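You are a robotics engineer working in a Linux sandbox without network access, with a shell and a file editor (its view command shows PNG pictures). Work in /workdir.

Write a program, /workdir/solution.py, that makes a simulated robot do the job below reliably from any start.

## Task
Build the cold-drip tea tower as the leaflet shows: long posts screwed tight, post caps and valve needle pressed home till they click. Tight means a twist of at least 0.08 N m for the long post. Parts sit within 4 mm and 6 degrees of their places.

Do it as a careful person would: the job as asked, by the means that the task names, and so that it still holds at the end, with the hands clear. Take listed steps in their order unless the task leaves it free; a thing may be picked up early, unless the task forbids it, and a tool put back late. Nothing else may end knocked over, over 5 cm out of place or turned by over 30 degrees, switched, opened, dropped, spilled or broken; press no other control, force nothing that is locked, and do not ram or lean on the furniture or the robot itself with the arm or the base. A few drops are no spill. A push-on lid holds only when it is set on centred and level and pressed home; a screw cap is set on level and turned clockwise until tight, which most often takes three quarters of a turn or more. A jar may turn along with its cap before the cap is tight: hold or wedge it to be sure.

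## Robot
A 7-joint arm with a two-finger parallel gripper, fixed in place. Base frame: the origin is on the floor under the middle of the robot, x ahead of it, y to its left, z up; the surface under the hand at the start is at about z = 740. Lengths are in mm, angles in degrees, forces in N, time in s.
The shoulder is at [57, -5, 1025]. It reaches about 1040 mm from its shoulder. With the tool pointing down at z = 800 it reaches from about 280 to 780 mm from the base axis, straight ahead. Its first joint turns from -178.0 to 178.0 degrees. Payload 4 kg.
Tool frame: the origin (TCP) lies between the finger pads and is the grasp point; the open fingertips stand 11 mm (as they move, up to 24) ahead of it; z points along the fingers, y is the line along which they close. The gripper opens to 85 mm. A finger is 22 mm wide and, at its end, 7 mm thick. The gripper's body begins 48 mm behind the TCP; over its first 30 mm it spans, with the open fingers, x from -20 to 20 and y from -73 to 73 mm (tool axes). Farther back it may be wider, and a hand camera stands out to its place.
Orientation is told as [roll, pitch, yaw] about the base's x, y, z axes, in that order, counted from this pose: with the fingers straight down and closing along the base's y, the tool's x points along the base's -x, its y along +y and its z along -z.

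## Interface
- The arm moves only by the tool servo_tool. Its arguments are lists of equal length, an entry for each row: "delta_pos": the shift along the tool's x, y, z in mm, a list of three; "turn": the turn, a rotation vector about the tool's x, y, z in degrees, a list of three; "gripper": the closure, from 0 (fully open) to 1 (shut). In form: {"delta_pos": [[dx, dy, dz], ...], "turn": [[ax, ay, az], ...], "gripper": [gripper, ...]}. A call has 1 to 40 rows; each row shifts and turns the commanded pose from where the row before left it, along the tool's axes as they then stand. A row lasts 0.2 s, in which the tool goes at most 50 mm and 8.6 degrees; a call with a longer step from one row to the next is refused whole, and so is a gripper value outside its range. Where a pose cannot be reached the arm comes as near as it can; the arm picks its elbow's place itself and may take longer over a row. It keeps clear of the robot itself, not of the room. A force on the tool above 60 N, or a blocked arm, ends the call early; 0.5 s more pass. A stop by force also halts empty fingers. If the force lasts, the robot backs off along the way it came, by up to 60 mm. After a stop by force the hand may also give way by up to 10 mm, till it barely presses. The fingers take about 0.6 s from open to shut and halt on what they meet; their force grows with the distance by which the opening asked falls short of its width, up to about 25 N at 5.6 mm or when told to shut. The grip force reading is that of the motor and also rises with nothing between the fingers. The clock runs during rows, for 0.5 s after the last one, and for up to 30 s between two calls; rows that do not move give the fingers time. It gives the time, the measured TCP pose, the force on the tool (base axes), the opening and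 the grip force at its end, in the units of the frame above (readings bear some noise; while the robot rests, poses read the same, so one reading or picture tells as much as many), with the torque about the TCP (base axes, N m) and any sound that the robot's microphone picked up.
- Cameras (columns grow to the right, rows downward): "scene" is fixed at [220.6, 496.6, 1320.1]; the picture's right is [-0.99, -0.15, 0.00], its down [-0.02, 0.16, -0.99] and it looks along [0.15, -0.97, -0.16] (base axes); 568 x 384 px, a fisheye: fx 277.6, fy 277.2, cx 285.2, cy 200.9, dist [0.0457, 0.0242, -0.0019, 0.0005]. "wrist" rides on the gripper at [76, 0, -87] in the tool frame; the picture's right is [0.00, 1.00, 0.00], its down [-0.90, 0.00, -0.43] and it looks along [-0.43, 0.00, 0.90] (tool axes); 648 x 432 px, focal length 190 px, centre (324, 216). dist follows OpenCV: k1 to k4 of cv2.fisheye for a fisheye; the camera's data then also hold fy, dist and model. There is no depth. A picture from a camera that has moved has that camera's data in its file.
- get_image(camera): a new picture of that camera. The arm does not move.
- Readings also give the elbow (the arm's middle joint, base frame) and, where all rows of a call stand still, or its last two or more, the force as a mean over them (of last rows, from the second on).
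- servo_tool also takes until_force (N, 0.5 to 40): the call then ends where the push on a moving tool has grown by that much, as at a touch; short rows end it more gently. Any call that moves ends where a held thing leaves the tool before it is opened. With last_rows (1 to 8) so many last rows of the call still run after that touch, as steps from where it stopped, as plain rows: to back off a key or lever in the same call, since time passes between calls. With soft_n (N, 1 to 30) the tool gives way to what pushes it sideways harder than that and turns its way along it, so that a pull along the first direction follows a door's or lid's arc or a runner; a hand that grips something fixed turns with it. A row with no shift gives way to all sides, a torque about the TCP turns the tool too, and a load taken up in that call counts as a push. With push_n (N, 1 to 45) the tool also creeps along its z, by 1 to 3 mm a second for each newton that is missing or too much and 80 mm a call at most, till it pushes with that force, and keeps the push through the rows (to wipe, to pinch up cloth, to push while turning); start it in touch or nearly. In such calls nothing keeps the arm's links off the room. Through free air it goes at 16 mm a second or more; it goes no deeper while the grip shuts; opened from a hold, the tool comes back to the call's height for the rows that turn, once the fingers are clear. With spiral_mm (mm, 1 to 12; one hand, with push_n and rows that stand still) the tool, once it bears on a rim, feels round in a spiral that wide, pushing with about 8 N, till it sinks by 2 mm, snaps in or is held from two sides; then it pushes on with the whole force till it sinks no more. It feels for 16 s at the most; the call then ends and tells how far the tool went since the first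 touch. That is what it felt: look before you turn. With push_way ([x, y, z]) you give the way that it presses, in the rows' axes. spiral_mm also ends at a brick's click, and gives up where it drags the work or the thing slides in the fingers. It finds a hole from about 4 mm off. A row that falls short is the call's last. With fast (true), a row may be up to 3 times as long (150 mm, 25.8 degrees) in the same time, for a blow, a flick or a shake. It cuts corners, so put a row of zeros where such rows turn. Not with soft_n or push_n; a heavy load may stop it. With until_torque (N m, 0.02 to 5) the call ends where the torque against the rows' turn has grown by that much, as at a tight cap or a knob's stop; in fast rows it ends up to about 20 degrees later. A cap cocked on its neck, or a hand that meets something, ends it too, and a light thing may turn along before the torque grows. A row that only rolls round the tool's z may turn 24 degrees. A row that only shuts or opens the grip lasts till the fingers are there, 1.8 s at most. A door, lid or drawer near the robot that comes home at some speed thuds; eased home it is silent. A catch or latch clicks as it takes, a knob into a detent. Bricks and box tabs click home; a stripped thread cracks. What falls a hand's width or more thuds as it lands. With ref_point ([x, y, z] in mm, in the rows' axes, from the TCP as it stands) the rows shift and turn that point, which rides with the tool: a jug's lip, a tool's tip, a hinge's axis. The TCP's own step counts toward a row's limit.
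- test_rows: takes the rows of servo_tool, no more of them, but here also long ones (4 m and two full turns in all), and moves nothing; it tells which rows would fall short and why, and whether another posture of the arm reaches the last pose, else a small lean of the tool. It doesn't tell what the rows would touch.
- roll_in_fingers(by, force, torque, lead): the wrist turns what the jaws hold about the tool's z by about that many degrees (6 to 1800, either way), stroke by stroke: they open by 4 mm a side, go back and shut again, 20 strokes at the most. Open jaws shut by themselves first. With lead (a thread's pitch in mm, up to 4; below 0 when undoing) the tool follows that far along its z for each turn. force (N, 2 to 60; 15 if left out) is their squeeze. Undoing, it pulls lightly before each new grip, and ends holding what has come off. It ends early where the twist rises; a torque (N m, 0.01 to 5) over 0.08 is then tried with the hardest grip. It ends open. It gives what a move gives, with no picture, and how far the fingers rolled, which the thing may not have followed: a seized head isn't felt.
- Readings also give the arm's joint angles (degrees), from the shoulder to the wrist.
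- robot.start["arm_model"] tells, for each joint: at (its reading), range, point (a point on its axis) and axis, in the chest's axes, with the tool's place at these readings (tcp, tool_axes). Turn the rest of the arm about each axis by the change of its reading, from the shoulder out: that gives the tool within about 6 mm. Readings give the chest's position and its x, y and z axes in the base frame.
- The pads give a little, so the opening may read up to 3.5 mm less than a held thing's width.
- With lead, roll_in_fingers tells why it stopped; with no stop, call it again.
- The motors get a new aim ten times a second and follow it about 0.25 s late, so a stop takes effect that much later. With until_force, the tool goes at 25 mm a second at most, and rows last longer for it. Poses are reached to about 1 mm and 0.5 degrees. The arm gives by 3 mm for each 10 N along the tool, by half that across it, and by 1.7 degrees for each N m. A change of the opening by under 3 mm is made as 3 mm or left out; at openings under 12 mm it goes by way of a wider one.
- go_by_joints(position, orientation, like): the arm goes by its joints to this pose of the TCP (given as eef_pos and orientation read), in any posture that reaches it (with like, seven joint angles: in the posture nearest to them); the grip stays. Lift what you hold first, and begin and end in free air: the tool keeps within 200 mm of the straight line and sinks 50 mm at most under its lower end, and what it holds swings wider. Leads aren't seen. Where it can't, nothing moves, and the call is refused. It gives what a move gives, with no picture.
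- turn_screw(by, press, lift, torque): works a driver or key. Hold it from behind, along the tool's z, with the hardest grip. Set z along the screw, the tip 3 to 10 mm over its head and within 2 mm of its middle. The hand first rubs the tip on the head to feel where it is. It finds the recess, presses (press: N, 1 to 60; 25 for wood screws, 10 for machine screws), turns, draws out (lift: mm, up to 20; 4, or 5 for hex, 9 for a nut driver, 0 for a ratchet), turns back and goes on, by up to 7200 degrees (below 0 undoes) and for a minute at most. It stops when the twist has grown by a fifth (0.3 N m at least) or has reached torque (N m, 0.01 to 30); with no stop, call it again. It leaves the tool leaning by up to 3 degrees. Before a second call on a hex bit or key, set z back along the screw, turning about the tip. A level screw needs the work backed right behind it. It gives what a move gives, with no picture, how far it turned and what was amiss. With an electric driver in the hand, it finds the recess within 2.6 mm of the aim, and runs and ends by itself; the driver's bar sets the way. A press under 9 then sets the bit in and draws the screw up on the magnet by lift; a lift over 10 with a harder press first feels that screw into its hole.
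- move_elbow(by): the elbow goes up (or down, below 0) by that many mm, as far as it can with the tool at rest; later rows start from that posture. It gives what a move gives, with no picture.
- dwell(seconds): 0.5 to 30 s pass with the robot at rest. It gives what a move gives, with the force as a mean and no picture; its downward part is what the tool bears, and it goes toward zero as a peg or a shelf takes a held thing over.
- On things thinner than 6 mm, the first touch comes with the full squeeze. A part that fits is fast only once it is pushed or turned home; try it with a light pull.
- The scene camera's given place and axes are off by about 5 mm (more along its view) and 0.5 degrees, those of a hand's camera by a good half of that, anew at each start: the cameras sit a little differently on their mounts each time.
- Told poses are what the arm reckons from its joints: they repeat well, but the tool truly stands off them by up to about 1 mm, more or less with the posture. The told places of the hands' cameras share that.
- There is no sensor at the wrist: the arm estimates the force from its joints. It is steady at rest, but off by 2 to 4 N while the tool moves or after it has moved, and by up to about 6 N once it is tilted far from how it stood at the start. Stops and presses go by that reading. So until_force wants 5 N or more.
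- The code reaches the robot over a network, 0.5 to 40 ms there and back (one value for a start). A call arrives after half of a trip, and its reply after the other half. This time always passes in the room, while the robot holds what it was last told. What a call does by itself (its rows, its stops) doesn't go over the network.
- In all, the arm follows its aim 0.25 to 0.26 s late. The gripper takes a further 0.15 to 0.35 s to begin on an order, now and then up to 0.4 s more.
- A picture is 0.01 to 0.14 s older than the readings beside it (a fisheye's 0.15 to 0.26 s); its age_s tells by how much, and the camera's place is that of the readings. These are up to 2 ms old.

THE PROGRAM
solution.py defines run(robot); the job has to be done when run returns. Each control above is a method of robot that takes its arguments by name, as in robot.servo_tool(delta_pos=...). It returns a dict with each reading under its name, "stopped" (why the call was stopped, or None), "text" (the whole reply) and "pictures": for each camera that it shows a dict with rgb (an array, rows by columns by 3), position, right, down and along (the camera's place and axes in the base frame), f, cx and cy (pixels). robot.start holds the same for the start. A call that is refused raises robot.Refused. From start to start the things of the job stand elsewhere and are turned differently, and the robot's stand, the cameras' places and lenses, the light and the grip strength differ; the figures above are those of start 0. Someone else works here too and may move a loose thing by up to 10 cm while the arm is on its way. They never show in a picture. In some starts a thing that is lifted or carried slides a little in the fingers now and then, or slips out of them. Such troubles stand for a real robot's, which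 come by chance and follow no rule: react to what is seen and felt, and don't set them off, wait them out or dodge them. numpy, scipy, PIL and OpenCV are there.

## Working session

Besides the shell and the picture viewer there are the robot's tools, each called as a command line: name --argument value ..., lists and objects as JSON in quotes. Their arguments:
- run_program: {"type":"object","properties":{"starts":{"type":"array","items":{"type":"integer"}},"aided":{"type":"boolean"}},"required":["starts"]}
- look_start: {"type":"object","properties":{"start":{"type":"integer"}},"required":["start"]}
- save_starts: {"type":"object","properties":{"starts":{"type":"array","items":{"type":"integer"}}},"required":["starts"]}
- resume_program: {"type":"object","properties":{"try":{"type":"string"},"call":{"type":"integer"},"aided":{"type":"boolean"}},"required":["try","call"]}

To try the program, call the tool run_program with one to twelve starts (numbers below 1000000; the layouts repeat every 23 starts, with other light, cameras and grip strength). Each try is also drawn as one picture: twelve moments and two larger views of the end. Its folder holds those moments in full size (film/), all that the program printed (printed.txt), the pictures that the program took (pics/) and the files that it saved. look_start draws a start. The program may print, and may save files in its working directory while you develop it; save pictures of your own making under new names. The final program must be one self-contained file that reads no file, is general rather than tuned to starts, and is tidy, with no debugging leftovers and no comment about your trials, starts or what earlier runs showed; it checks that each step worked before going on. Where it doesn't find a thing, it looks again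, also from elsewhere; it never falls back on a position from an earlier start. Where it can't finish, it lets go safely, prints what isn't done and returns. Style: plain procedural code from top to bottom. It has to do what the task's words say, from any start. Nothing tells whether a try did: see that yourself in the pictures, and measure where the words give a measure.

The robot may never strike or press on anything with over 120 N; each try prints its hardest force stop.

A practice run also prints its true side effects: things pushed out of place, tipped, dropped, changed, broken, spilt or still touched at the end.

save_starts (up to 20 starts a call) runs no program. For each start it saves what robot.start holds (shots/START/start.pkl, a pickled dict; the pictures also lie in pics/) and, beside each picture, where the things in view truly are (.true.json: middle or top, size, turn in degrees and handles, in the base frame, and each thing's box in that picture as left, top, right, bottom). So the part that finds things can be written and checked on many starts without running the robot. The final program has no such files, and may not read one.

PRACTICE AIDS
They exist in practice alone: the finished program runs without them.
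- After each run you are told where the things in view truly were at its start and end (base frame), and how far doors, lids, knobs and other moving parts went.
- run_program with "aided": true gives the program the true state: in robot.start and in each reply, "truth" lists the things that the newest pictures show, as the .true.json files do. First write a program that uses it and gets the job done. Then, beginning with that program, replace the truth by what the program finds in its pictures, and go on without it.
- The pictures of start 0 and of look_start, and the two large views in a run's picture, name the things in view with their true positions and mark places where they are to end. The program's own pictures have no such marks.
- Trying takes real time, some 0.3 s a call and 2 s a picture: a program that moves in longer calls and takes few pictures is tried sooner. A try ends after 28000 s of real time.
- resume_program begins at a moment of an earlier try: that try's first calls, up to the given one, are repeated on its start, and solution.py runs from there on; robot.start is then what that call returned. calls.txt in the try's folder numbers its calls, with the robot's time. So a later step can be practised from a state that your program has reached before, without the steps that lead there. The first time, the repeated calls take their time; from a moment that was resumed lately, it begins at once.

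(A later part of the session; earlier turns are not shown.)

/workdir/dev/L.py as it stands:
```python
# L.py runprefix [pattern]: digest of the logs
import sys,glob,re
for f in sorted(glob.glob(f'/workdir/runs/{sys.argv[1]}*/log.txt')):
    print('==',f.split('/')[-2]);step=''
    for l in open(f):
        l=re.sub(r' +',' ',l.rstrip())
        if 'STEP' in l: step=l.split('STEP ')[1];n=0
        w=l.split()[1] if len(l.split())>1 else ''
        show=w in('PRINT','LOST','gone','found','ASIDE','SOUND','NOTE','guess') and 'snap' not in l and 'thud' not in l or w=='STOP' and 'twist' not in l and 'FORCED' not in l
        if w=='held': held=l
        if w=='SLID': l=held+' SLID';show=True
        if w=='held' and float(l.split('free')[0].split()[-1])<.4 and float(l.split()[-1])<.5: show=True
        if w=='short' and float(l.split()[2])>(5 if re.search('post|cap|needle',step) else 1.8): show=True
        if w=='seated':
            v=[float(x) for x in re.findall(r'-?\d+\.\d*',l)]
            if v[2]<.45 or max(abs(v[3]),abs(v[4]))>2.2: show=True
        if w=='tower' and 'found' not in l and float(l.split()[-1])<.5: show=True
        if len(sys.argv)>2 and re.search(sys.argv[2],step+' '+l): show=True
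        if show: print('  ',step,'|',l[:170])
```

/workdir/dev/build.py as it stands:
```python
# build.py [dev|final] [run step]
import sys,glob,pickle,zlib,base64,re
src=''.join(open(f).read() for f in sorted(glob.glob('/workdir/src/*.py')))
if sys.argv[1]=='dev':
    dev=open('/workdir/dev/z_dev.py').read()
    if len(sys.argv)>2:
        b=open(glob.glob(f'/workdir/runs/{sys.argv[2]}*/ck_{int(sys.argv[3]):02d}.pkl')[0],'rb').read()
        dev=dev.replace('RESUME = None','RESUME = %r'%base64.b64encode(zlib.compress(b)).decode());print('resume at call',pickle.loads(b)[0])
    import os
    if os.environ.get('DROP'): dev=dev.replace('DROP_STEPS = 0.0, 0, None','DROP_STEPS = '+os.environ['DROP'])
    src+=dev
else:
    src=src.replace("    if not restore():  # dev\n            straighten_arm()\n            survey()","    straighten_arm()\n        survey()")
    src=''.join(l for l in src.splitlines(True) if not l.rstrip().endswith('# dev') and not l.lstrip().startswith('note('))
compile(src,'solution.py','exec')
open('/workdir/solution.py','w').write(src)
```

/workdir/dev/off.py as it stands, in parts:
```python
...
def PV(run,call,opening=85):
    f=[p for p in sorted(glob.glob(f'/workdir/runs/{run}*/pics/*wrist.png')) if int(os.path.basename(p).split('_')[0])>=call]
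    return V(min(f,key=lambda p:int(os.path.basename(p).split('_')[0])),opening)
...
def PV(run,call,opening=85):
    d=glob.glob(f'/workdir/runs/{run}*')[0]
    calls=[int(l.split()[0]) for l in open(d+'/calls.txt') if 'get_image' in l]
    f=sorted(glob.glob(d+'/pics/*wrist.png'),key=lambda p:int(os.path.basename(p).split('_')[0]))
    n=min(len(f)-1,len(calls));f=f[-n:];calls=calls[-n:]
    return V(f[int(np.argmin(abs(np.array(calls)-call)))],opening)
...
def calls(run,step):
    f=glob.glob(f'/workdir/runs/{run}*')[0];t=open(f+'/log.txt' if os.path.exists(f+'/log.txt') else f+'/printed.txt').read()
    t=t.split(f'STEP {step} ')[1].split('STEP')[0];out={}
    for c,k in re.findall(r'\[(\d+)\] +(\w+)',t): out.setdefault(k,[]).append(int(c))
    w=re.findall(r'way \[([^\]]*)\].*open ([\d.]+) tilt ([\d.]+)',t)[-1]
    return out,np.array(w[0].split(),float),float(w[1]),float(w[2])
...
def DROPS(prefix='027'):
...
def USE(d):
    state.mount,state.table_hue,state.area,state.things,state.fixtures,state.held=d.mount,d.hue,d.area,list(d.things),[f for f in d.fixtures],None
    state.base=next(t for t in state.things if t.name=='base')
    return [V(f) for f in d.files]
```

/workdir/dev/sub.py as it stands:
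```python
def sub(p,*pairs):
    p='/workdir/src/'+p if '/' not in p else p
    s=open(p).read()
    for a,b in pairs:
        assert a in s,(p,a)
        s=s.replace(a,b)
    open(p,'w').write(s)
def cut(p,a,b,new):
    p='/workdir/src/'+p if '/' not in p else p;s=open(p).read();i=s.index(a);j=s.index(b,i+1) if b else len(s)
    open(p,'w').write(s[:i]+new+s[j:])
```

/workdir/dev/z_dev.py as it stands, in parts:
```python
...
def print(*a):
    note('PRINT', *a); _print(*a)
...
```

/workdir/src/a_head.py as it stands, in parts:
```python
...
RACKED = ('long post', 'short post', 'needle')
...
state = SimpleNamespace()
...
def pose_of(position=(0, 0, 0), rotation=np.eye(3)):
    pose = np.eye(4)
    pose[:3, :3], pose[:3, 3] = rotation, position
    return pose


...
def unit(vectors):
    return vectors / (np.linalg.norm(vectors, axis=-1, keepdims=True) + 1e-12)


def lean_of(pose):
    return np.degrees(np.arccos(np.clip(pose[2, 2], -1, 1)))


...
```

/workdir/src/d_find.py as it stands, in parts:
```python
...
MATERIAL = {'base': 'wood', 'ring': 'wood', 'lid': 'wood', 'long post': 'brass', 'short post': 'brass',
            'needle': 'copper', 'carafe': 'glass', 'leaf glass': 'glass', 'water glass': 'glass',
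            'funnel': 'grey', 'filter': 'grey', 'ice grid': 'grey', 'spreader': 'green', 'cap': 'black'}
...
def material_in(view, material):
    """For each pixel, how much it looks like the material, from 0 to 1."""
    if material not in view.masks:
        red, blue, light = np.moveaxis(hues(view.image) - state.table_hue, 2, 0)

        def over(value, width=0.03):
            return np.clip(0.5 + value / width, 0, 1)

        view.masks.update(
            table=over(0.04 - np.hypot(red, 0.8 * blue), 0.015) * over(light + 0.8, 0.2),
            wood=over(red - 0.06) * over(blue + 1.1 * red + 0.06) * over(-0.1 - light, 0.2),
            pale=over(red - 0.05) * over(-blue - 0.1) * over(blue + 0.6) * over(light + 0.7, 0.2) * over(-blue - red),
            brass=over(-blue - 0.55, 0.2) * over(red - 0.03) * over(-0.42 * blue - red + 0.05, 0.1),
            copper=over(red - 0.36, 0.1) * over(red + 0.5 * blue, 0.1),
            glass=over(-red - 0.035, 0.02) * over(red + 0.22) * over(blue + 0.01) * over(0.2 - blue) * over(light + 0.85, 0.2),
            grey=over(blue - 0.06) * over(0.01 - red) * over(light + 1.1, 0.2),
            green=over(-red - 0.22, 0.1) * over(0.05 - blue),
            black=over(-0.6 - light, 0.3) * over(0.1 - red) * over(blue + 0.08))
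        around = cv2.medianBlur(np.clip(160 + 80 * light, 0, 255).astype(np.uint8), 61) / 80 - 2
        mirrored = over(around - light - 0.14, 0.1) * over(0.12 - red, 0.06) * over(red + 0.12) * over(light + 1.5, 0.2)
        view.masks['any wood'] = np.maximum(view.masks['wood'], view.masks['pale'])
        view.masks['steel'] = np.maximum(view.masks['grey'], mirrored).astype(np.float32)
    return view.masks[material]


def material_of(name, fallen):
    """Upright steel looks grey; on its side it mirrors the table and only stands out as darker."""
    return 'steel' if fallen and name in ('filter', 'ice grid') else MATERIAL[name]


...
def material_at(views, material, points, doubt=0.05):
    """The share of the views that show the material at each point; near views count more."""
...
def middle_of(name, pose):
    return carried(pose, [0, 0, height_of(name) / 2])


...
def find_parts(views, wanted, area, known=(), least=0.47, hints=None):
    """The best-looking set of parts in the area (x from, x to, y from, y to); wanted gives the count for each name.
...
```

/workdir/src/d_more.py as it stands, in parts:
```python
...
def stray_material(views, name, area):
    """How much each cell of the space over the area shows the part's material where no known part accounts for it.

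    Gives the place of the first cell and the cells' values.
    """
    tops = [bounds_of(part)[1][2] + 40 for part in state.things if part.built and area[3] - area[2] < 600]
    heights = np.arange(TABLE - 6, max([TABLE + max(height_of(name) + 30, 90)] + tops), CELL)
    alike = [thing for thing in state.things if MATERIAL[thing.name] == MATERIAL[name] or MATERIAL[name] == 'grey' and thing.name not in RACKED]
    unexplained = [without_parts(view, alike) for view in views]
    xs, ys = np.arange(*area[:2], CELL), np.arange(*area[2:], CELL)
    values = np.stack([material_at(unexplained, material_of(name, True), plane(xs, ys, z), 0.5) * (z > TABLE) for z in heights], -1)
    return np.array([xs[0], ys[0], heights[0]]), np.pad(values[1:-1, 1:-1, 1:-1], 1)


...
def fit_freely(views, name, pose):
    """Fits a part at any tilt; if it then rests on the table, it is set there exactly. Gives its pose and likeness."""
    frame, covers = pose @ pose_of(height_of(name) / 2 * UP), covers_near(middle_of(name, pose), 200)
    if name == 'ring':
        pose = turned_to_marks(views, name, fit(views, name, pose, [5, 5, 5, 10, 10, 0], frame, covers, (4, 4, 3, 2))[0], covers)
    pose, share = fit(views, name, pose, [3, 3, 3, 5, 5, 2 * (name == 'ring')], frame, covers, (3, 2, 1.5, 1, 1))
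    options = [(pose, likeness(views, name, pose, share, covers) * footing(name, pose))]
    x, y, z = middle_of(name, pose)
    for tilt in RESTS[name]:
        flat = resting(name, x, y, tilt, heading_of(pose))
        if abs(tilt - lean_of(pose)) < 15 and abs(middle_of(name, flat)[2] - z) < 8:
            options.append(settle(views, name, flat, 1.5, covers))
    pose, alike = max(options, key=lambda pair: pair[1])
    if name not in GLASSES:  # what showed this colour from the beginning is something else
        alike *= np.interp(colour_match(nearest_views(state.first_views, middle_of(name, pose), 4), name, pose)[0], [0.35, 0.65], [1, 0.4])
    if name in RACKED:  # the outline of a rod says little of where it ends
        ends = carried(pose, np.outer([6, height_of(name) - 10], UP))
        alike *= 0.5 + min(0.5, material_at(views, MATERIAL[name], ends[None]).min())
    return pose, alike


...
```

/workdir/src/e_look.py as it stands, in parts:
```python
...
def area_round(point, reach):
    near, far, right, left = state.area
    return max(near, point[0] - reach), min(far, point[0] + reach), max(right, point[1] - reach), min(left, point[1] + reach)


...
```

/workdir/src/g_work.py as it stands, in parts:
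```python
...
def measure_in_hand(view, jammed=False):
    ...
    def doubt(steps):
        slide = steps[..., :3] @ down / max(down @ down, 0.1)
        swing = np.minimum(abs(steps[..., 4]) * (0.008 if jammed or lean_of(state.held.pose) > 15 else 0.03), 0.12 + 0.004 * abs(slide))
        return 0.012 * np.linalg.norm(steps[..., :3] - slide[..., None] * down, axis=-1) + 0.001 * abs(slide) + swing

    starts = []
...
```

View /workdir/v/a.png

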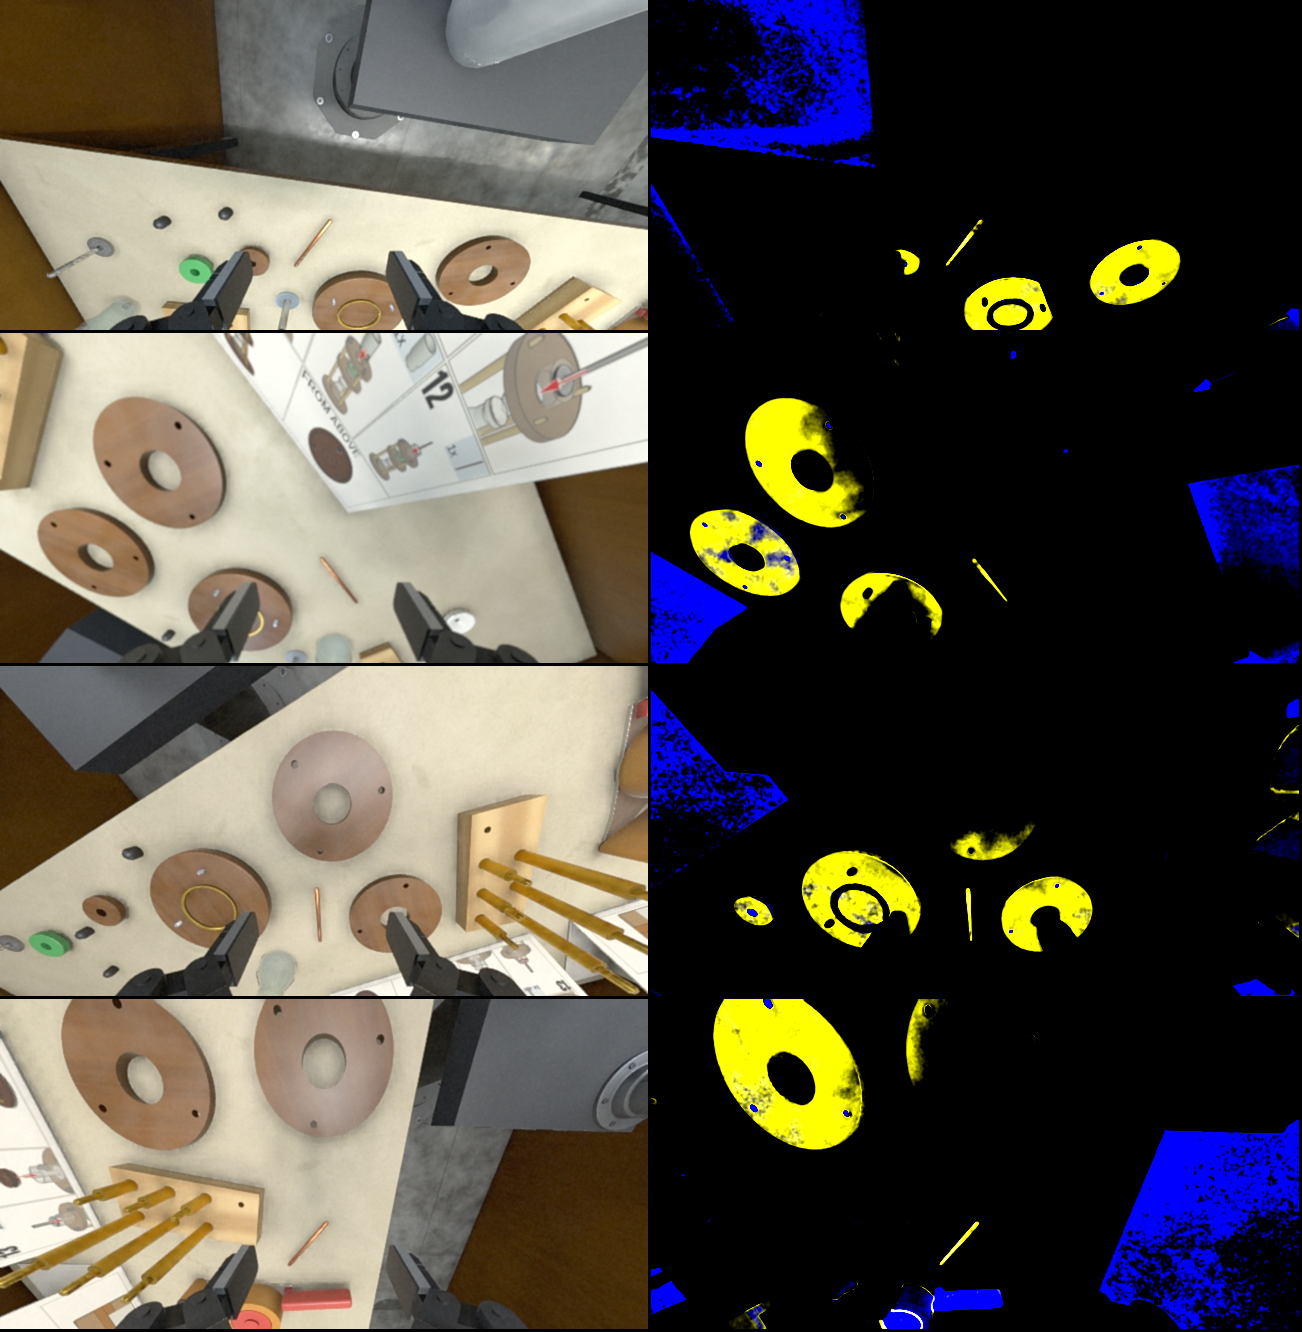

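```bash
cd /workdir && cat > dev/e1.py <<'E'
exec(open('dev/sub.py').read())
sub('src/d_find.py',("""    return view.masks[material]


def material_of(name, fallen):
    \"\"\"Upright steel looks grey; on its side it mirrors the table and only stands out as darker.\"\"\"
    return 'steel' if fallen and name in ('filter', 'ice grid') else MATERIAL[name]
""","""        ruddy = (over(red - 0.18, 0.1) * over(red + 0.9 * blue - 0.01, 0.08) * over(-blue - 0.06, 0.06)).astype(np.float32)
        broad = cv2.dilate(cv2.erode(ruddy, np.ones((17, 17))), np.ones((23, 23)))
        view.masks['slim copper'] = np.maximum(ruddy - broad, 0) * over(light + 1.7, 0.2).astype(np.float32)
    return view.masks[material]


def material_of(name, fallen):
    \"\"\"On its side, metal mirrors the table: steel then only stands out as darker, and copper has the hue of wood.\"\"\"
    return {'filter': 'steel', 'ice grid': 'steel', 'needle': 'slim copper'}.get(name, MATERIAL[name]) if fallen else MATERIAL[name]
"""))
sub('src/d_more.py',("""    alike = [thing for thing in state.things if MATERIAL[thing.name] == MATERIAL[name] or MATERIAL[name] == 'grey' and thing.name not in RACKED]
""","""    alike = [thing for thing in state.things if MATERIAL[thing.name] == MATERIAL[name].replace('copper', 'wood')
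             or MATERIAL[name] == 'grey' and thing.name not in RACKED]
"""),("material_at(views, MATERIAL[name], ends[None])","material_at(views, material_of(name, lean_of(pose) > 20), ends[None])"))
sub('src/g_work.py',("""        return 0.012 * np.linalg.norm(steps[..., :3] - slide[..., None] * down, axis=-1) + 0.001 * abs(slide) + swing
""","""        aside = np.linalg.norm(steps[..., :3] - slide[..., None] * down, axis=-1)
        return 0.012 * aside + 0.001 * abs(slide) + 0.03 * np.maximum(-slide - 1, 0) * (not jammed) + swing
"""))
E
python dev/e1.py; cat > dev/q.py <<'E'
exec(open('/workdir/dev/off.py').read())
import time
def lying(x,y,ax,ay):
    z=unit(np.r_[ax,ay,0]);xx=np.array([0,0,-1.]);return pose_of([x,y,743.95],np.c_[xx,np.cross(z,xx),z])
def views_between(run,a,b):
    d=glob.glob(f'/workdir/runs/{run}*')[0]
    return [PV(run,c) for c in [int(l.split()[0]) for l in open(d+'/calls.txt') if 'get_image' in l] if a<c<=b]
for run,P,ranges in (('038_start46',lying(327.1,-128.8,51.5,-25.2),((61,70),(78,104))),('038_start50',lying(675.4,1.76,-5.2,-57.06),((203,212),(220,247))),('038_start48',lying(416.62,-218.2,22.36,-52.75),((63,72),(72,98))),('035_start79',lying(630.48,283.28,-47.55,31.97),((513,522),(522,548)))):
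    d=DROPS(run)[0];USE(d);state.first_views=[]
    state.things=[t for t in state.things if t.name!='needle']
    m=middle_of('needle',P)
    for k,(a,b) in enumerate(ranges):
        vs=views_between(run,a,b);t=time.time()
        g=find_parts(vs,{'needle':3},area_round(m,260) if k==0 else state.area,state.things,0.13,[])
        print(run,len(vs),m.round(),[(middle_of('needle',x.pose).round(),round(lean_of(x.pose)),round(x.likeness,2)) for x in g],round(time.time()-t))
E
python dev/q.py
```

```text
038_start46 4 [ 380. -155.  744.] [(array([ 383., -157.,  744.]), 90, np.float64(0.71))] 4
038_start46 13 [ 380. -155.  744.] [(array([ 383., -157.,  744.]), 90, np.float64(0.72))] 11
038_start50 4 [670. -57. 744.] [(array([670., -57., 744.]), 90, np.float64(0.7))] 3
038_start50 13 [670. -57. 744.] [(array([670., -57., 744.]), 90, np.float64(0.76))] 9
038_start48 4 [ 440. -273.  744.] [(array([ 440., -273.,  744.]), 90, np.float64(0.71))] 4
038_start48 13 [ 440. -273.  744.] [(array([ 439., -272.,  744.]), 90, np.float64(0.75))] 11
035_start79 4 [582. 316. 744.] [(array([581., 316., 744.]), 90, np.float64(0.75))] 3
035_start79 13 [582. 316. 744.] [(array([582., 316., 744.]), 90, np.float64(0.74))] 10
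```

```bash
cd /workdir && DROP="0.25,3,None" python dev/build.py dev
```

```text
(no output)
```

run_program --starts '[65,66,67,68,71,74]' --aided true

```text
start 65: the program did not end by itself; ended at 737 s after 316 calls; force stops 0; side effects: none; picture: runs/039_start65/film.png
truly, at the start (base frame, mm): tower base middle [537.0, 119.0, 757.0], turned -178.0 degrees; short post middle [337.0, 510.0, 791.0], turned 106.0 degrees; short post middle [385.0, 524.0, 791.0], turned 106.0 degrees; short post middle [433.0, 538.0, 791.0], turned 106.0 degrees; shelf ring middle [312.0, 284.0, 747.0], turned 10.0 degrees; shelf ring middle [517.0, 347.0, 747.0], turned 70.0 degrees; glass carafe middle [548.0, -37.0, 779.0], turned 81.0 degrees; carafe funnel middle [322.0, 122.0, 748.0], turned -148.0 degrees; short leaf glass middle [706.0, -143.0, 776.0], turned 31.0 degrees; tall water glass middle [323.0, -290.0, 787.0], turned 96.0 degrees; stemmed leaf filter middle [385.0, 34.0, 777.0], turned -28.0 degrees; drip spreader middle [313.0, -158.0, 748.0], turned -90.0 degrees; ice grid middle [441.0, -329.0, 773.0], turned -15.0 degrees; wooden lid middle [429.0, -78.0, 748.0], turned 105.0 degrees; long post middle [324.0, 556.0, 827.0], turned 106.0 degrees; post cap middle [470.0, -166.0, 750.0], turned 9.0 degrees
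truly, at the end (base frame, mm): tower base middle [537.0, 119.0, 757.0], turned -179.0 degrees; short post middle [337.0, 510.0, 791.0], turned 131.0 degrees; short post middle [479.0, 151.0, 959.0], turned 88.0 degrees; short post middle [593.0, 154.0, 959.0], turned 83.0 degrees; shelf ring middle [312.0, 284.0, 747.0], turned 10.0 degrees; shelf ring middle [537.0, 119.0, 906.0], turned 61.0 degrees; glass carafe middle [538.0, 119.0, 803.0], turned 82.0 degrees; carafe funnel middle [538.0, 119.0, 843.0], turned -136.0 degrees; short leaf glass middle [538.0, 119.0, 894.0], turned 58.0 degrees; tall water glass middle [323.0, -290.0, 787.0], turned 96.0 degrees; stemmed leaf filter middle [538.0, 119.0, 910.0], turned 3.0 degrees; drip spreader middle [539.0, 119.0, 932.0], turned -150.0 degrees; ice grid middle [441.0, -329.0, 773.0], turned -15.0 degrees; wooden lid middle [429.0, -78.0, 748.0], turned 105.0 degrees; long post middle [593.0, 153.0, 845.0], turned 87.0 degrees; post cap middle [470.0, -166.0, 750.0], turned 9.0 degrees
Trouble: the short post slipped out of the fingers

start 66: the program ran to its end; ended at 1103 s after 534 calls; force stops 0; side effects: none; picture: runs/039_start66/film.png
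truly, at the start (base frame, mm): tower base middle [464.0, 130.0, 757.0], turned -90.0 degrees; short post middle [353.0, 483.0, 791.0], turned 94.0 degrees; short post middle [403.0, 486.0, 791.0], turned 94.0 degrees; short post middle [453.0, 490.0, 791.0], turned 94.0 degrees; shelf ring middle [349.0, 342.0, 747.0], turned 110.0 degrees; shelf ring middle [541.0, 342.0, 747.0], turned 160.0 degrees; glass carafe middle [642.0, 50.0, 779.0], turned 39.0 degrees; carafe funnel middle [425.0, -125.0, 748.0], turned 68.0 degrees; short leaf glass middle [746.0, -66.0, 776.0], turned -113.0 degrees; tall water glass middle [688.0, -242.0, 787.0], turned 48.0 degrees; stemmed leaf filter middle [323.0, -339.0, 777.0], turned -129.0 degrees; drip spreader middle [310.0, 81.0, 748.0], turned 153.0 degrees; ice grid middle [456.0, -37.0, 773.0], turned -20.0 degrees; wooden lid middle [327.0, -78.0, 748.0], turned 28.0 degrees; long post middle [350.0, 531.0, 827.0], turned 94.0 degrees; post cap middle [374.0, -282.0, 750.0], turned -79.0 degrees
truly, at the end (base frame, mm): tower base middle [464.0, 130.0, 757.0], turned -90.0 degrees; short post middle [431.0, 188.0, 959.0], turned 94.0 degrees; short post middle [431.0, 73.0, 959.0], turned 79.0 degrees; short post middle [530.0, 131.0, 959.0], turned 59.0 degrees; shelf ring middle [464.0, 131.0, 987.0], turned 150.0 degrees; shelf ring middle [465.0, 131.0, 906.0], turned 150.0 degrees; glass carafe middle [464.0, 131.0, 803.0], turned 97.0 degrees; tall water glass middle [688.0, -242.0, 787.0], turned 48.0 degrees; drip spreader middle [465.0, 132.0, 932.0], turned -120.0 degrees; ice grid middle [456.0, -37.0, 773.0], turned -20.0 degrees; wooden lid middle [327.0, -78.0, 748.0], turned 28.0 degrees; post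 cap middle [374.0, -282.0, 750.0], turned -79.0 degrees; post cap middle [291.0, 1.0, 750.0], turned 10.0 degrees; long post middle [431.0, 187.0, 845.0], turned 95.0 degrees; post cap middle [473.0, -358.0, 750.0], turned 104.0 degrees; copper valve needle middle [303.0, 480.0, 805.0], turned 94.0 degrees
Trouble: the filter slipped out of the fingers
Trouble: row 1 steps farther than a row can; nothing moved
Trouble: row 1 steps farther than a row can; nothing moved
Trouble: the cap slipped out of the fingers
Trouble: the arm fell short of its goal
Trouble: the arm fell short of its goal
Trouble: the arm fell short of its goal
Trouble: the arm fell short of its goal
Trouble: the arm fell short of its goal
Trouble: the arm fell short of its goal
Trouble: the arm fell short of its goal
Stopped: the arm fell short of its goal
Not done: cap, cap, cap, water glass, needle, ice grid, lid
Trouble: the arm fell short of its goal
END done 13 cpu 66 time 1103.2

start 67: the program ran to its end; ended at 1291 s after 629 calls; force stops 0; side effects: none; picture: runs/039_start67/film.png
truly, at the start (base frame, mm): tower base middle [495.0, 30.0, 757.0], turned -90.0 degrees; short post middle [474.0, 416.0, 791.0], turned 79.0 degrees; short post middle [523.0, 406.0, 791.0], turned 79.0 degrees; short post middle [572.0, 397.0, 791.0], turned 79.0 degrees; shelf ring middle [349.0, 242.0, 747.0], turned 110.0 degrees; shelf ring middle [557.0, 253.0, 747.0], turned 163.0 degrees; glass carafe middle [759.0, -206.0, 779.0], turned 127.0 degrees; carafe funnel middle [382.0, -184.0, 748.0], turned 78.0 degrees; short leaf glass middle [317.0, -39.0, 776.0], turned 69.0 degrees; tall water glass middle [440.0, -474.0, 787.0], turned -20.0 degrees; stemmed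 leaf filter middle [474.0, -120.0, 777.0], turned 40.0 degrees; drip spreader middle [411.0, -381.0, 748.0], turned 112.0 degrees; ice grid middle [323.0, -319.0, 773.0], turned -64.0 degrees; wooden lid middle [598.0, -164.0, 748.0], turned 74.0 degrees; long post middle [483.0, 463.0, 827.0], turned 79.0 degrees; post cap middle [394.0, -256.0, 750.0], turned -75.0 degrees
truly, at the end (base frame, mm): tower base middle [495.0, 30.0, 757.0], turned -90.0 degrees; short post middle [462.0, 87.0, 959.0], turned 97.0 degrees; shelf ring middle [495.0, 31.0, 987.0], turned 30.0 degrees; shelf ring middle [495.0, 30.0, 906.0], turned 150.0 degrees; glass carafe middle [496.0, 30.0, 803.0], turned -93.0 degrees; short leaf glass middle [495.0, 30.0, 894.0], turned -161.0 degrees; tall water glass middle [495.0, 31.0, 1003.0], turned 20.0 degrees; drip spreader middle [495.0, 30.0, 932.0], turned 143.0 degrees; ice grid middle [495.0, 31.0, 1031.0], turned -9.0 degrees; wooden lid middle [496.0, 31.0, 1052.0], turned 143.0 degrees; long post middle [462.0, -27.0, 845.0], turned 65.0 degrees; post cap middle [462.0, -27.0, 1005.0], turned -59.0 degrees; long post middle [561.0, 30.0, 845.0], turned 42.0 degrees; post cap middle [561.0, 30.0, 1005.0], turned -70.0 degrees; long post middle [461.0, 87.0, 845.0], turned 107.0 degrees; post cap middle [462.0, 87.0, 1005.0], turned -10.0 degrees
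Trouble: the spreader slipped out of the fingers
Trouble: the short post slipped out of the fingers
Trouble: the short post slipped out of the fingers
Trouble: the water glass slipped out of the fingers
END done 20 cpu 87 time 1290.8

start 68: the program ran to its end; ended at 1080 s after 510 calls; force stops 0; side effects: none; picture: runs/039_start68/film.png
truly, at the start (base frame, mm): tower base middle [581.0, -79.0, 757.0], turned 89.0 degrees; short post middle [431.0, 312.0, 791.0], turned 80.0 degrees; short post middle [480.0, 304.0, 791.0], turned 80.0 degrees; short post middle [530.0, 295.0, 791.0], turned 80.0 degrees; shelf ring middle [421.0, 145.0, 747.0], turned 118.0 degrees; shelf ring middle [632.0, 160.0, 747.0], turned -7.0 degrees; glass carafe middle [656.0, -249.0, 779.0], turned 86.0 degrees; carafe funnel middle [343.0, -43.0, 748.0], turned -160.0 degrees; short leaf glass middle [694.0, -395.0, 776.0], turned 9.0 degrees; tall water glass middle [450.0, -351.0, 787.0], turned 9.0 degrees; stemmed leaf filter middle [361.0, -174.0, 777.0], turned 6.0 degrees; drip spreader middle [331.0, -508.0, 748.0], turned -128.0 degrees; ice grid middle [454.0, -265.0, 773.0], turned 29.0 degrees; wooden lid middle [365.0, -260.0, 748.0], turned 15.0 degrees; long post middle [439.0, 360.0, 827.0], turned 80.0 degrees; post cap middle [377.0, -372.0, 750.0], turned 151.0 degrees
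truly, at the end (base frame, mm): tower base middle [581.0, -80.0, 757.0], turned 89.0 degrees; short post middle [515.0, -78.0, 959.0], turned 75.0 degrees; short post middle [613.0, -138.0, 959.0], turned 29.0 degrees; short post middle [615.0, -23.0, 959.0], turned 64.0 degrees; shelf ring middle [581.0, -80.0, 987.0], turned 89.0 degrees; shelf ring middle [581.0, -80.0, 906.0], turned -31.0 degrees; glass carafe middle [581.0, -80.0, 803.0], turned 110.0 degrees; carafe funnel middle [582.0, -80.0, 843.0], turned -111.0 degrees; short leaf glass middle [581.0, -80.0, 894.0], turned 31.0 degrees; tall water glass middle [450.0, -351.0, 787.0], turned 9.0 degrees; drip spreader middle [582.0, -80.0, 932.0], turned -86.0 degrees; ice grid middle [454.0, -265.0, 773.0], turned 29.0 degrees; wooden lid middle [365.0, -260.0, 748.0], turned 15.0 degrees; long post middle [615.0, -23.0, 845.0], turned 70.0 degrees; post cap middle [377.0, -372.0, 750.0], turned 151.0 degrees; long post middle [515.0, -78.0, 845.0], turned 62.0 degrees
Trouble: the funnel is not where it was
Trouble: the spreader slipped out of the fingers
Trouble: the short post slipped out of the fingers
Trouble: the hand has no room to set the cap down
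Trouble: there is no place to put the cap down
Trouble: there is no place to put the cap down
Trouble: there is no place to put the cap down
Trouble: there is no place to put the cap down
Trouble: there is no place to put the cap down
Trouble: there is no place to put the cap down
Trouble: there is no place to put the cap down
Stopped: there is no place to put the cap down
Not done: cap, cap, cap, water glass, needle, ice grid, lid
Trouble: there is no place to put the cap down
END done 13 cpu 91 time 1079.8

start 71: the program ran to its end; ended at 1354 s after 655 calls; force stops 0; side effects: none; picture: runs/039_start71/film.png
truly, at the start (base frame, mm): tower base middle [400.0, -91.0, 757.0], turned -180.0 degrees; short post middle [510.0, 320.0, 791.0], turned 80.0 degrees; short post middle [559.0, 312.0, 791.0], turned 80.0 degrees; short post middle [608.0, 303.0, 791.0], turned 80.0 degrees; shelf ring middle [344.0, 154.0, 747.0], turned 110.0 degrees; shelf ring middle [562.0, 177.0, 747.0], turned 179.0 degrees; glass carafe middle [577.0, -74.0, 779.0], turned -45.0 degrees; carafe funnel middle [567.0, -246.0, 748.0], turned -158.0 degrees; short leaf glass middle [700.0, -158.0, 776.0], turned -130.0 degrees; tall water glass middle [759.0, -318.0, 787.0], turned 64.0 degrees; stemmed leaf filter middle [304.0, -518.0, 777.0], turned -42.0 degrees; drip spreader middle [337.0, -432.0, 748.0], turned -140.0 degrees; ice grid middle [507.0, -586.0, 773.0], turned 117.0 degrees; wooden lid middle [330.0, -272.0, 748.0], turned 44.0 degrees; long post middle [518.0, 368.0, 827.0], turned 80.0 degrees; post cap middle [348.0, -354.0, 750.0], turned -6.0 degrees
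truly, at the end (base frame, mm): tower base middle [400.0, -91.0, 757.0], turned 180.0 degrees; short post middle [344.0, -58.0, 959.0], turned 57.0 degrees; short post middle [458.0, -58.0, 959.0], turned 56.0 degrees; shelf ring middle [401.0, -92.0, 906.0], turned -60.0 degrees; shelf ring middle [401.0, -91.0, 987.0], turned -180.0 degrees; glass carafe middle [400.0, -91.0, 803.0], turned -65.0 degrees; carafe funnel middle [401.0, -90.0, 843.0], turned -133.0 degrees; short leaf glass middle [402.0, -92.0, 894.0], turned -130.0 degrees; tall water glass middle [400.0, -93.0, 1003.0], turned -1.0 degrees; drip spreader middle [404.0, -93.0, 932.0], turned -101.0 degrees; ice grid middle [400.0, -94.0, 1031.0], turned 82.0 degrees; wooden lid middle [401.0, -93.0, 1052.0], turned 74.0 degrees; long post middle [400.0, -157.0, 845.0], turned 16.0 degrees; post cap middle [344.0, -58.0, 1005.0], turned -50.0 degrees; long post middle [458.0, -58.0, 845.0], turned 61.0 degrees; post cap middle [400.0, -157.0, 1005.0], turned -85.0 degrees
Trouble: the filter slipped out of the fingers
Trouble: the short post slipped out of the fingers
Trouble: the cap slipped out of the fingers
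END done 20 cpu 90 time 1353.5

start 74: the program ran to its end; ended at 1283 s after 629 calls; force stops 0; side effects: none; picture: runs/039_start74/film.png
truly, at the start (base frame, mm): tower base middle [600.0, -22.0, 757.0], turned -88.0 degrees; short post middle [502.0, 360.0, 791.0], turned 85.0 degrees; short post middle [551.0, 356.0, 791.0], turned 85.0 degrees; short post middle [601.0, 351.0, 791.0], turned 85.0 degrees; shelf ring middle [503.0, 206.0, 747.0], turned 103.0 degrees; shelf ring middle [719.0, 208.0, 747.0], turned 161.0 degrees; glass carafe middle [841.0, -138.0, 779.0], turned 29.0 degrees; carafe funnel middle [604.0, -295.0, 748.0], turned -77.0 degrees; short leaf glass middle [563.0, -183.0, 776.0], turned -86.0 degrees; tall water glass middle [919.0, -256.0, 787.0], turned 125.0 degrees; stemmed leaf filter middle [435.0, -35.0, 777.0], turned 86.0 degrees; drip spreader middle [523.0, -295.0, 748.0], turned 83.0 degrees; ice grid middle [482.0, -422.0, 773.0], turned -69.0 degrees; wooden lid middle [423.0, -124.0, 748.0], turned -179.0 degrees; long post middle [506.0, 408.0, 827.0], turned 85.0 degrees; post cap middle [419.0, -192.0, 750.0], turned -122.0 degrees
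truly, at the end (base frame, mm): tower base middle [600.0, -22.0, 757.0], turned -88.0 degrees; short post middle [569.0, -81.0, 959.0], turned 56.0 degrees; shelf ring middle [600.0, -22.0, 906.0], turned 152.0 degrees; shelf ring middle [600.0, -23.0, 987.0], turned -88.0 degrees; glass carafe middle [601.0, -23.0, 803.0], turned 145.0 degrees; tall water glass middle [600.0, -23.0, 1003.0], turned 156.0 degrees; ice grid middle [600.0, -23.0, 1031.0], turned -27.0 degrees; wooden lid middle [599.0, -23.0, 1052.0], turned -168.0 degrees; post cap middle [569.0, -81.0, 1005.0], turned -56.0 degrees; long post middle [569.0, -81.0, 845.0], turned 79.0 degrees; post cap middle [666.0, -21.0, 1005.0], turned -97.0 degrees; post cap middle [565.0, 33.0, 1005.0], turned 17.0 degrees; copper valve needle middle [599.0, -23.0, 1019.0], turned 38.0 degrees
Trouble: the long post slipped out of the fingers
Trouble: the long post slipped out of the fingers
Trouble: the carafe slipped out of the fingers
Trouble: the ring slipped out of the fingers
END done 20 cpu 88 time 1282.6
```

```bash
cd /workdir; tail -n 8 runs/039_start65/log.txt | cut -c1-200; tail -n 3 runs/039_start65/moves.txt | cut -c1-200; tail -n 3 runs/039_start65/calls.txt; cat runs/039_start65/printed.txt; ls runs/039_start65; free -m; dmesg 2>/dev/null | tail -n 3
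```

```text
[298] STEP 11 short post
[298]   way [337.49 510.34 746.    -0.    -0.  ] merit 19.46 open 34 tilt 0.0 terms [ 61.46 580.9  806.5  -21.46   0.    -0.  ]
[301]   hover [ 0.26 -0.49 -0.  ] 0.85
[304]   close [-0.42 -0.37  0.  ] 0.9 off [-0.27  0.08  0.38 -0.05  0.28 -0.26]
[305]   width 16.0
[305]   in hand [-0.5  0.   0.1 -0.  -0.2 -0. ]
[307]     STOP FORCED: the held thing left the tool
[307] PRINT Trouble: the short post slipped out of the fingers
311 servo_tool 13 730.0 [404.3, 529.9, 939.1] [0.5, 0.0, -168.0] J [55.0, 50.4, -5.6, 48.0, 4.7, 82.1, -47.3] E [250.0, 261.9, 1293.0] F [-0.5, -0.9, -0.4] 85.2 None []
313 servo_tool 14 733.4 [316.9, 577.7, 940.7] [0.1, 0.0, -69.2] J [56.4, 52.3, -26.8, 48.1, 21.1, 83.3, 34.6] E [247.9, 273.0, 1284.0] F [1.3, -0.9, 0.1] 85.2 None []
315 servo_tool 13 736.6 [270.0, 489.9, 940.1] [0.5, -0.2, 21.8] J [41.1, 43.9, -49.3, 76.6, 33.1, 73.7, 110.7] E [282.0, 184.1, 1332.0] F [0.2, 0.1, -0.1] 85.2 None []
314 733.5 s get_image
315 736.6 s servo_tool
316 736.6 s get_image
Trouble: the short post slipped out of the fingers
calls.txt
ck_00.pkl
ck_01.pkl
ck_02.pkl
ck_03.pkl
ck_04.pkl
ck_05.pkl
ck_06.pkl
ck_07.pkl
ck_08.pkl
ck_09.pkl
ck_10.pkl
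ck_11.pkl
film
film.png
log.txt
moves.txt
pics
printed.txt
solution.py
               total        used        free      shared  buff/cache   available
Mem:            3984         353        3553          13         304        3631
Swap:              0           0           0
```

```bash
cd /workdir && python dev/L.py 039_start66 | cut -c1-190 | head -n 40; python dev/L.py 039_start68 | cut -c1-190 | head -n 30
```

```text
== 039_start66
   7 filter | [210] PRINT Trouble: the filter slipped out of the fingers
   7 filter | [227] guess filter [ 374. -393. 752.] 104 0.74
   7 filter | [227] found again [('filter', array([ 374., -393., 752.]), 104, -48, 0.62)]
   7 filter | [227] ASIDE filter [ 350.07 -366.49 761.2 37.15 -41.36] [676.72 30.58 761.2 -47.57 -28.78] 104.0
   7 filter | [239] held [ 0.3 0.01 0.56 -0.01 0.06 0. ] 0.4 free [ 0.19 0.06 0.77 -0. 0.42 0. ] 0.47 SLID
   7 filter | [248] ASIDE filter [676.71 30.51 761.2 -47.57 -28.78] [546. 332. 740. 0. 0.] 0.0
   7 filter | [272] PRINT Trouble: row 1 steps farther than a row can; nothing moved
   7 filter | [284] held [ 0.03 0.1 -0.03 -0. 0.04 -0. ] 0.48 free [-0.05 0.05 -1.81 -0.03 4.07 -0. ] 0.58 SLID
   7 filter | [292] ASIDE filter [677.22 27.42 761.2 -47.61 -28.71] [546. 332. 740. 0. 0.] 0.0
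   7 filter | [316] PRINT Trouble: row 1 steps farther than a row can; nothing moved
   7 filter | [317] held [ 0.09 -0.14 0.14 -0. 0.08 -0. ] 0.64 free [ 0.25 -0.16 0.03 0.01 0.36 0. ] 0.7 SLID
   7 filter | [338] ASIDE filter [678.52 26.91 761.2 -47.04 -29.64] [626. -8. 740. 0. 0.] 0.0
   12 ring | [492] held [-0.36 0.16 0.13 0.16 -0.03 -0.2 ] 0.34 free [-0.42 0.19 3.84 -0.52 -0.08 -0.29] 0.95 SLID
   13 cap | [511] PRINT Trouble: the cap slipped out of the fingers
   13 cap | [520] PRINT Trouble: the arm fell short of its goal
   13 cap | [522] PRINT Trouble: the arm fell short of its goal
   13 cap | [524] PRINT Trouble: the arm fell short of its goal
   13 cap | [526] PRINT Trouble: the arm fell short of its goal
   13 cap | [528] PRINT Trouble: the arm fell short of its goal
   13 cap | [530] PRINT Trouble: the arm fell short of its goal
   13 cap | [532] PRINT Trouble: the arm fell short of its goal
   13 cap | [532] PRINT Stopped: the arm fell short of its goal
   13 cap | [532] PRINT Not done: cap, cap, cap, water glass, needle, ice grid, lid
   13 cap | [534] PRINT Trouble: the arm fell short of its goal
   13 cap | [534] PRINT END done 13 cpu 66 time 1103.2
== 039_start68
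   4 funnel | [138] PRINT Trouble: the funnel is not where it was
   4 funnel | [155] guess funnel [ 365. -111. 748.] 0 0.81
   4 funnel | [155] found again [('funnel', array([ 365., -111., 748.]), 0, 140, 0.83)]
   8 spreader | [256] PRINT Trouble: the spreader slipped out of the fingers
   8 spreader | [299] guess spreader [ 570. -163. 774.] 168 0.76
   8 spreader | [299] found again [('spreader', array([ 569., -163., 776.]), 169, -111, 0.72)]
   8 spreader | [299] ASIDE spreader [ 569.86 -161.13 783.95 -3.85 -9.82] [617.86 161.79 764.98 14.45 -52.54] 72.0
   8 spreader | [321] held [-0.41 -0.07 0.2 -0.04 0.54 0. ] 0.48 free [ 3.34 0.21 1.47 0.25 -10.64 -0. ] 0.83 SLID
   8 spreader | [326] short 2.04 [ 0.01 -0.19] [3.8, 2.3, 3.3] [0.66, 0.31, -0.54]
   8 spreader | [348] guess spreader [614. 170. 749.] 0 0.98
   8 spreader | [348] found again [('spreader', array([614., 170., 749.]), 0, 152, 0.98)]
   10 short post | [401] PRINT Trouble: the short post slipped out of the fingers
   10 short post | [418] guess short post [432. 312. 792.] 0 0.8
   10 short post | [418] found again [('short post', array([431., 312., 792.]), 0, 35, 0.81)]
   13 cap | [497] held [ 0.01 0.01 -0. -0. 0.02 0. ] 0.39 free [-0.15 -0.05 -4.71 0. -1.1 -0. ] 0.97 SLID
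   13 cap | [497] PRINT Trouble: the hand has no room to set the cap down
   13 cap | [498] PRINT Trouble: there is no place to put the cap down
   13 cap | [499] PRINT Trouble: there is no place to put the cap down
   13 cap | [500] PRINT Trouble: there is no place to put the cap down
   13 cap | [501] PRINT Trouble: there is no place to put the cap down
   13 cap | [502] PRINT Trouble: there is no place to put the cap down
   13 cap | [503] PRINT Trouble: there is no place to put the cap down
   13 cap | [504] PRINT Trouble: there is no place to put the cap down
   13 cap | [504] PRINT Stopped: there is no place to put the cap down
   13 cap | [504] PRINT Not done: cap, cap, cap, water glass, needle, ice grid, lid
   13 cap | [505] PRINT Trouble: there is no place to put the cap down
   13 cap | [510] PRINT END done 13 cpu 91 time 1079.8
```

```bash
cd /workdir && sed -n '/^\[248\]/,/^\[272\]/p' runs/039_start66/log.txt | cut -c1-200; grep -E "^(26[4-9]|27[0-3]|51[0-9]|52[0-2]) " runs/039_start66/moves.txt | cut -c1-260
```

```text
[248] ASIDE filter [676.71  30.51 761.2  -47.57 -28.78] [546. 332. 740.   0.   0.] 0.0
[248]   way [676.71  30.51 761.2  -47.57 -28.78] merit -14.44 open 26 tilt 66.0 terms [   1.21  586.96  772.63 -150.04   18.98  -32.92]
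[251]   hover [ 0.79 -2.06 -0.  ] 0.53
[254]   close [-0.11 -0.69 -0.  ] 0.43 off [-0.09 -0.19  0.76  0.41 -0.34 -0.07]
[255]   width 8.0
[255]   in hand [ 0.48  0.    0.38  0.   -0.3   0.  ]
[259]   elbow 67.9 [ 17.01 193.72  77.09] [-47.3, 50.1, -61.5, 100.0, -144.5, -25.4, 32.9]
[261]   elbow 62.0 [ 14.72 173.33  62.71] [-41.8, 49.8, -55.2, 94.3, -168.6, -31.1, 81.5]
[263]   elbow 78.9 [ 10.87 177.09  70.46] [-39.2, 53.7, -56.6, 89.1, -172.2, -38.7, 112.1]
[265]   elbow 101.42 [  4.16 180.17  78.42] [-35.7, 58.1, -58.5, 82.9, -172.8, -47.2, 139.8]
[267]   elbow 131.78 [ -0.22 177.91  86.19] [-32.0, 62.9, -60.0, 76.6, -174.8, -55.3, 168.0]
[269]   elbow 147.73 [-18.75 208.46 187.71] [-30.6, 81.3, -88.3, 69.9, -144.5, -69.6, 174.9]
[271]   elbow 339.45 [-41.87  80.87 378.99] [-9.5, 109.8, -155.5, 67.1, -89.7, -110.1, 175.1]
[272] PRINT Trouble: row 1 steps farther than a row can; nothing moved
264 servo_tool 8 698.0 [630.7, 141.3, 909.0] [-39.5, -16.8, 151.0] J [-39.8, 68.0, -75.7, 82.4, -149.7, -51.7, 122.8] E [352.1, -256.0, 1187.9] F [0.5, -0.7, 2.0] 8.0 None []
265 move_elbow 0 699.7 [630.8, 141.2, 909.1] [-39.3, -16.4, 150.9] J [-35.7, 58.1, -58.5, 82.9, -172.8, -47.2, 139.8] E [343.0, -214.0, 1252.1] F [-0.3, -1.1, 2.8] 8.0 None ['out of reach, approached as far as the arm can: row 1']
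266 servo_tool 8 701.9 [621.3, 176.2, 909.0] [-46.2, -4.1, 177.0] J [-35.9, 75.7, -83.0, 76.5, -146.1, -60.9, 148.1] E [383.0, -247.0, 1135.1] F [0.0, -2.1, 1.0] 8.0 None []
267 move_elbow 0 703.7 [621.2, 176.1, 909.2] [-46.1, -4.1, 177.0] J [-32.0, 62.9, -60.0, 76.6, -174.8, -55.3, 168.0] E [371.1, -204.0, 1221.0] F [0.4, 0.1, 0.7] 8.0 None ['out of reach, approached as far as the arm can: row 1']
268 servo_tool 8 705.9 [609.5, 210.4, 908.9] [-48.8, 11.6, -159.2] J [-30.6, 81.3, -88.3, 69.9, -144.5, -69.6, 174.9] E [411.1, -220.8, 1094.9] F [-0.4, -1.5, -0.2] 8.0 None []
269 move_elbow 0 706.7 [609.6, 210.2, 909.0] [-48.8, 11.6, -159.2] J [-30.6, 81.3, -88.3, 69.9, -144.5, -69.6, 174.9] E [411.1, -220.8, 1094.9] F [-0.4, -1.1, 0.0] 8.0 None ['out of reach, approached as far as the arm can: row 1']
270 servo_tool 8 708.8 [599.2, 235.1, 909.3] [-48.8, 25.0, -143.1] J [-9.4, 109.7, -155.5, 67.0, -89.7, -110.2, 175.1] E [448.8, -81.9, 884.9] F [-0.9, -1.4, 2.6] 8.0 None ['out of reach, approached as far as the arm can: row 6 (row 6: joint 7 at its end (1 is
271 move_elbow 0 709.7 [599.4, 234.7, 909.1] [-48.9, 25.1, -143.2] J [-9.5, 109.8, -155.5, 67.1, -89.7, -110.1, 175.1] E [448.0, -83.0, 885.1] F [-0.2, -1.7, 2.0] 8.0 None ['out of reach, approached as far as the arm can: row 1']
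510 servo_tool 4 1073.3 [291.2, 4.2, 780.6] [0.3, -10.0, 175.1] J [-40.4, 46.7, -58.9, 135.0, -123.4, -44.6, 112.2] E [284.9, -203.0, 1317.1] F [1.5, 0.3, 0.7] 18.9 None []
511 servo_tool 8 1075.4 [290.2, 4.0, 878.1] [0.0, -9.8, 175.2] J [-54.8, 36.4, -78.3, 128.8, -143.2, -59.0, 127.6] E [193.1, -205.8, 1366.9] F [1.8, -0.8, 0.2] 24.8 FORCED: the held thing left the tool []
512 servo_tool 21 1080.2 [289.1, -58.7, 938.7] [0.0, 0.3, 30.3] J [-93.4, 3.7, -80.2, 128.3, -175.1, -51.3, 40.5] E [47.8, -20.0, 1445.0] F [-0.7, 0.5, 0.4] 0.0 None []
513 servo_tool 1 1081.7 [289.1, -58.6, 938.7] [0.1, 0.3, 30.4] J [-93.3, 3.7, -80.2, 128.3, -175.1, -51.3, 40.5] E [47.8, -20.0, 1445.0] F [-0.6, 0.4, 0.3] 85.3 None []
515 servo_tool 14 1085.1 [338.7, -44.7, 940.2] [0.0, 0.1, 126.1] J [-72.6, 38.1, -95.9, 122.0, -138.7, -68.8, 83.6] E [124.1, -247.0, 1360.2] F [-0.5, 0.7, 0.0] 85.3 None []
517 servo_tool 16 1089.0 [336.9, 53.6, 989.6] [-0.2, 0.1, -123.8] J [-45.4, 56.1, -117.1, 115.9, -132.2, -95.3, 155.2] E [292.8, -257.1, 1264.0] F [1.3, 0.2, 1.6] 85.3 None []
519 servo_tool 20 1091.2 [342.7, 67.4, 1052.9] [0.2, -0.1, -89.0] J [-31.0, 63.9, -132.3, 106.1, -131.4, -117.5, 175.1] E [374.1, -207.1, 1214.0] F [0.0, 1.1, 0.8] 85.3 None ['out of reach, approached as far as the arm can: row 8 (row 8: joint 6, 7 at its end 
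520 move_elbow 0 1092.0 [342.7, 67.3, 1053.0] [0.2, -0.2, -89.1] J [-31.0, 63.9, -132.3, 106.1, -131.4, -117.4, 175.1] E [374.1, -207.1, 1214.0] F [0.1, 0.9, 0.6] 85.3 None ['out of reach, approached as far as the arm can: row 1']
521 servo_tool 12 1092.8 [341.8, 67.9, 1051.9] [0.2, -0.2, -88.6] J [-30.8, 64.0, -132.3, 106.4, -131.4, -117.4, 175.3] E [375.0, -206.1, 1214.1] F [1.0, 0.0, 2.0] 85.3 None ['out of reach, approached as far as the arm can: row 1 (row 1: joint 6, 7 at its end 
522 move_elbow 0 1093.6 [341.8, 67.9, 1051.9] [0.2, -0.2, -88.6] J [-30.8, 64.0, -132.3, 106.3, -131.4, -117.4, 175.3] E [375.0, -207.0, 1214.1] F [0.9, 0.2, 2.0] 85.3 None ['out of reach, approached as far as the arm can: row 1']
```

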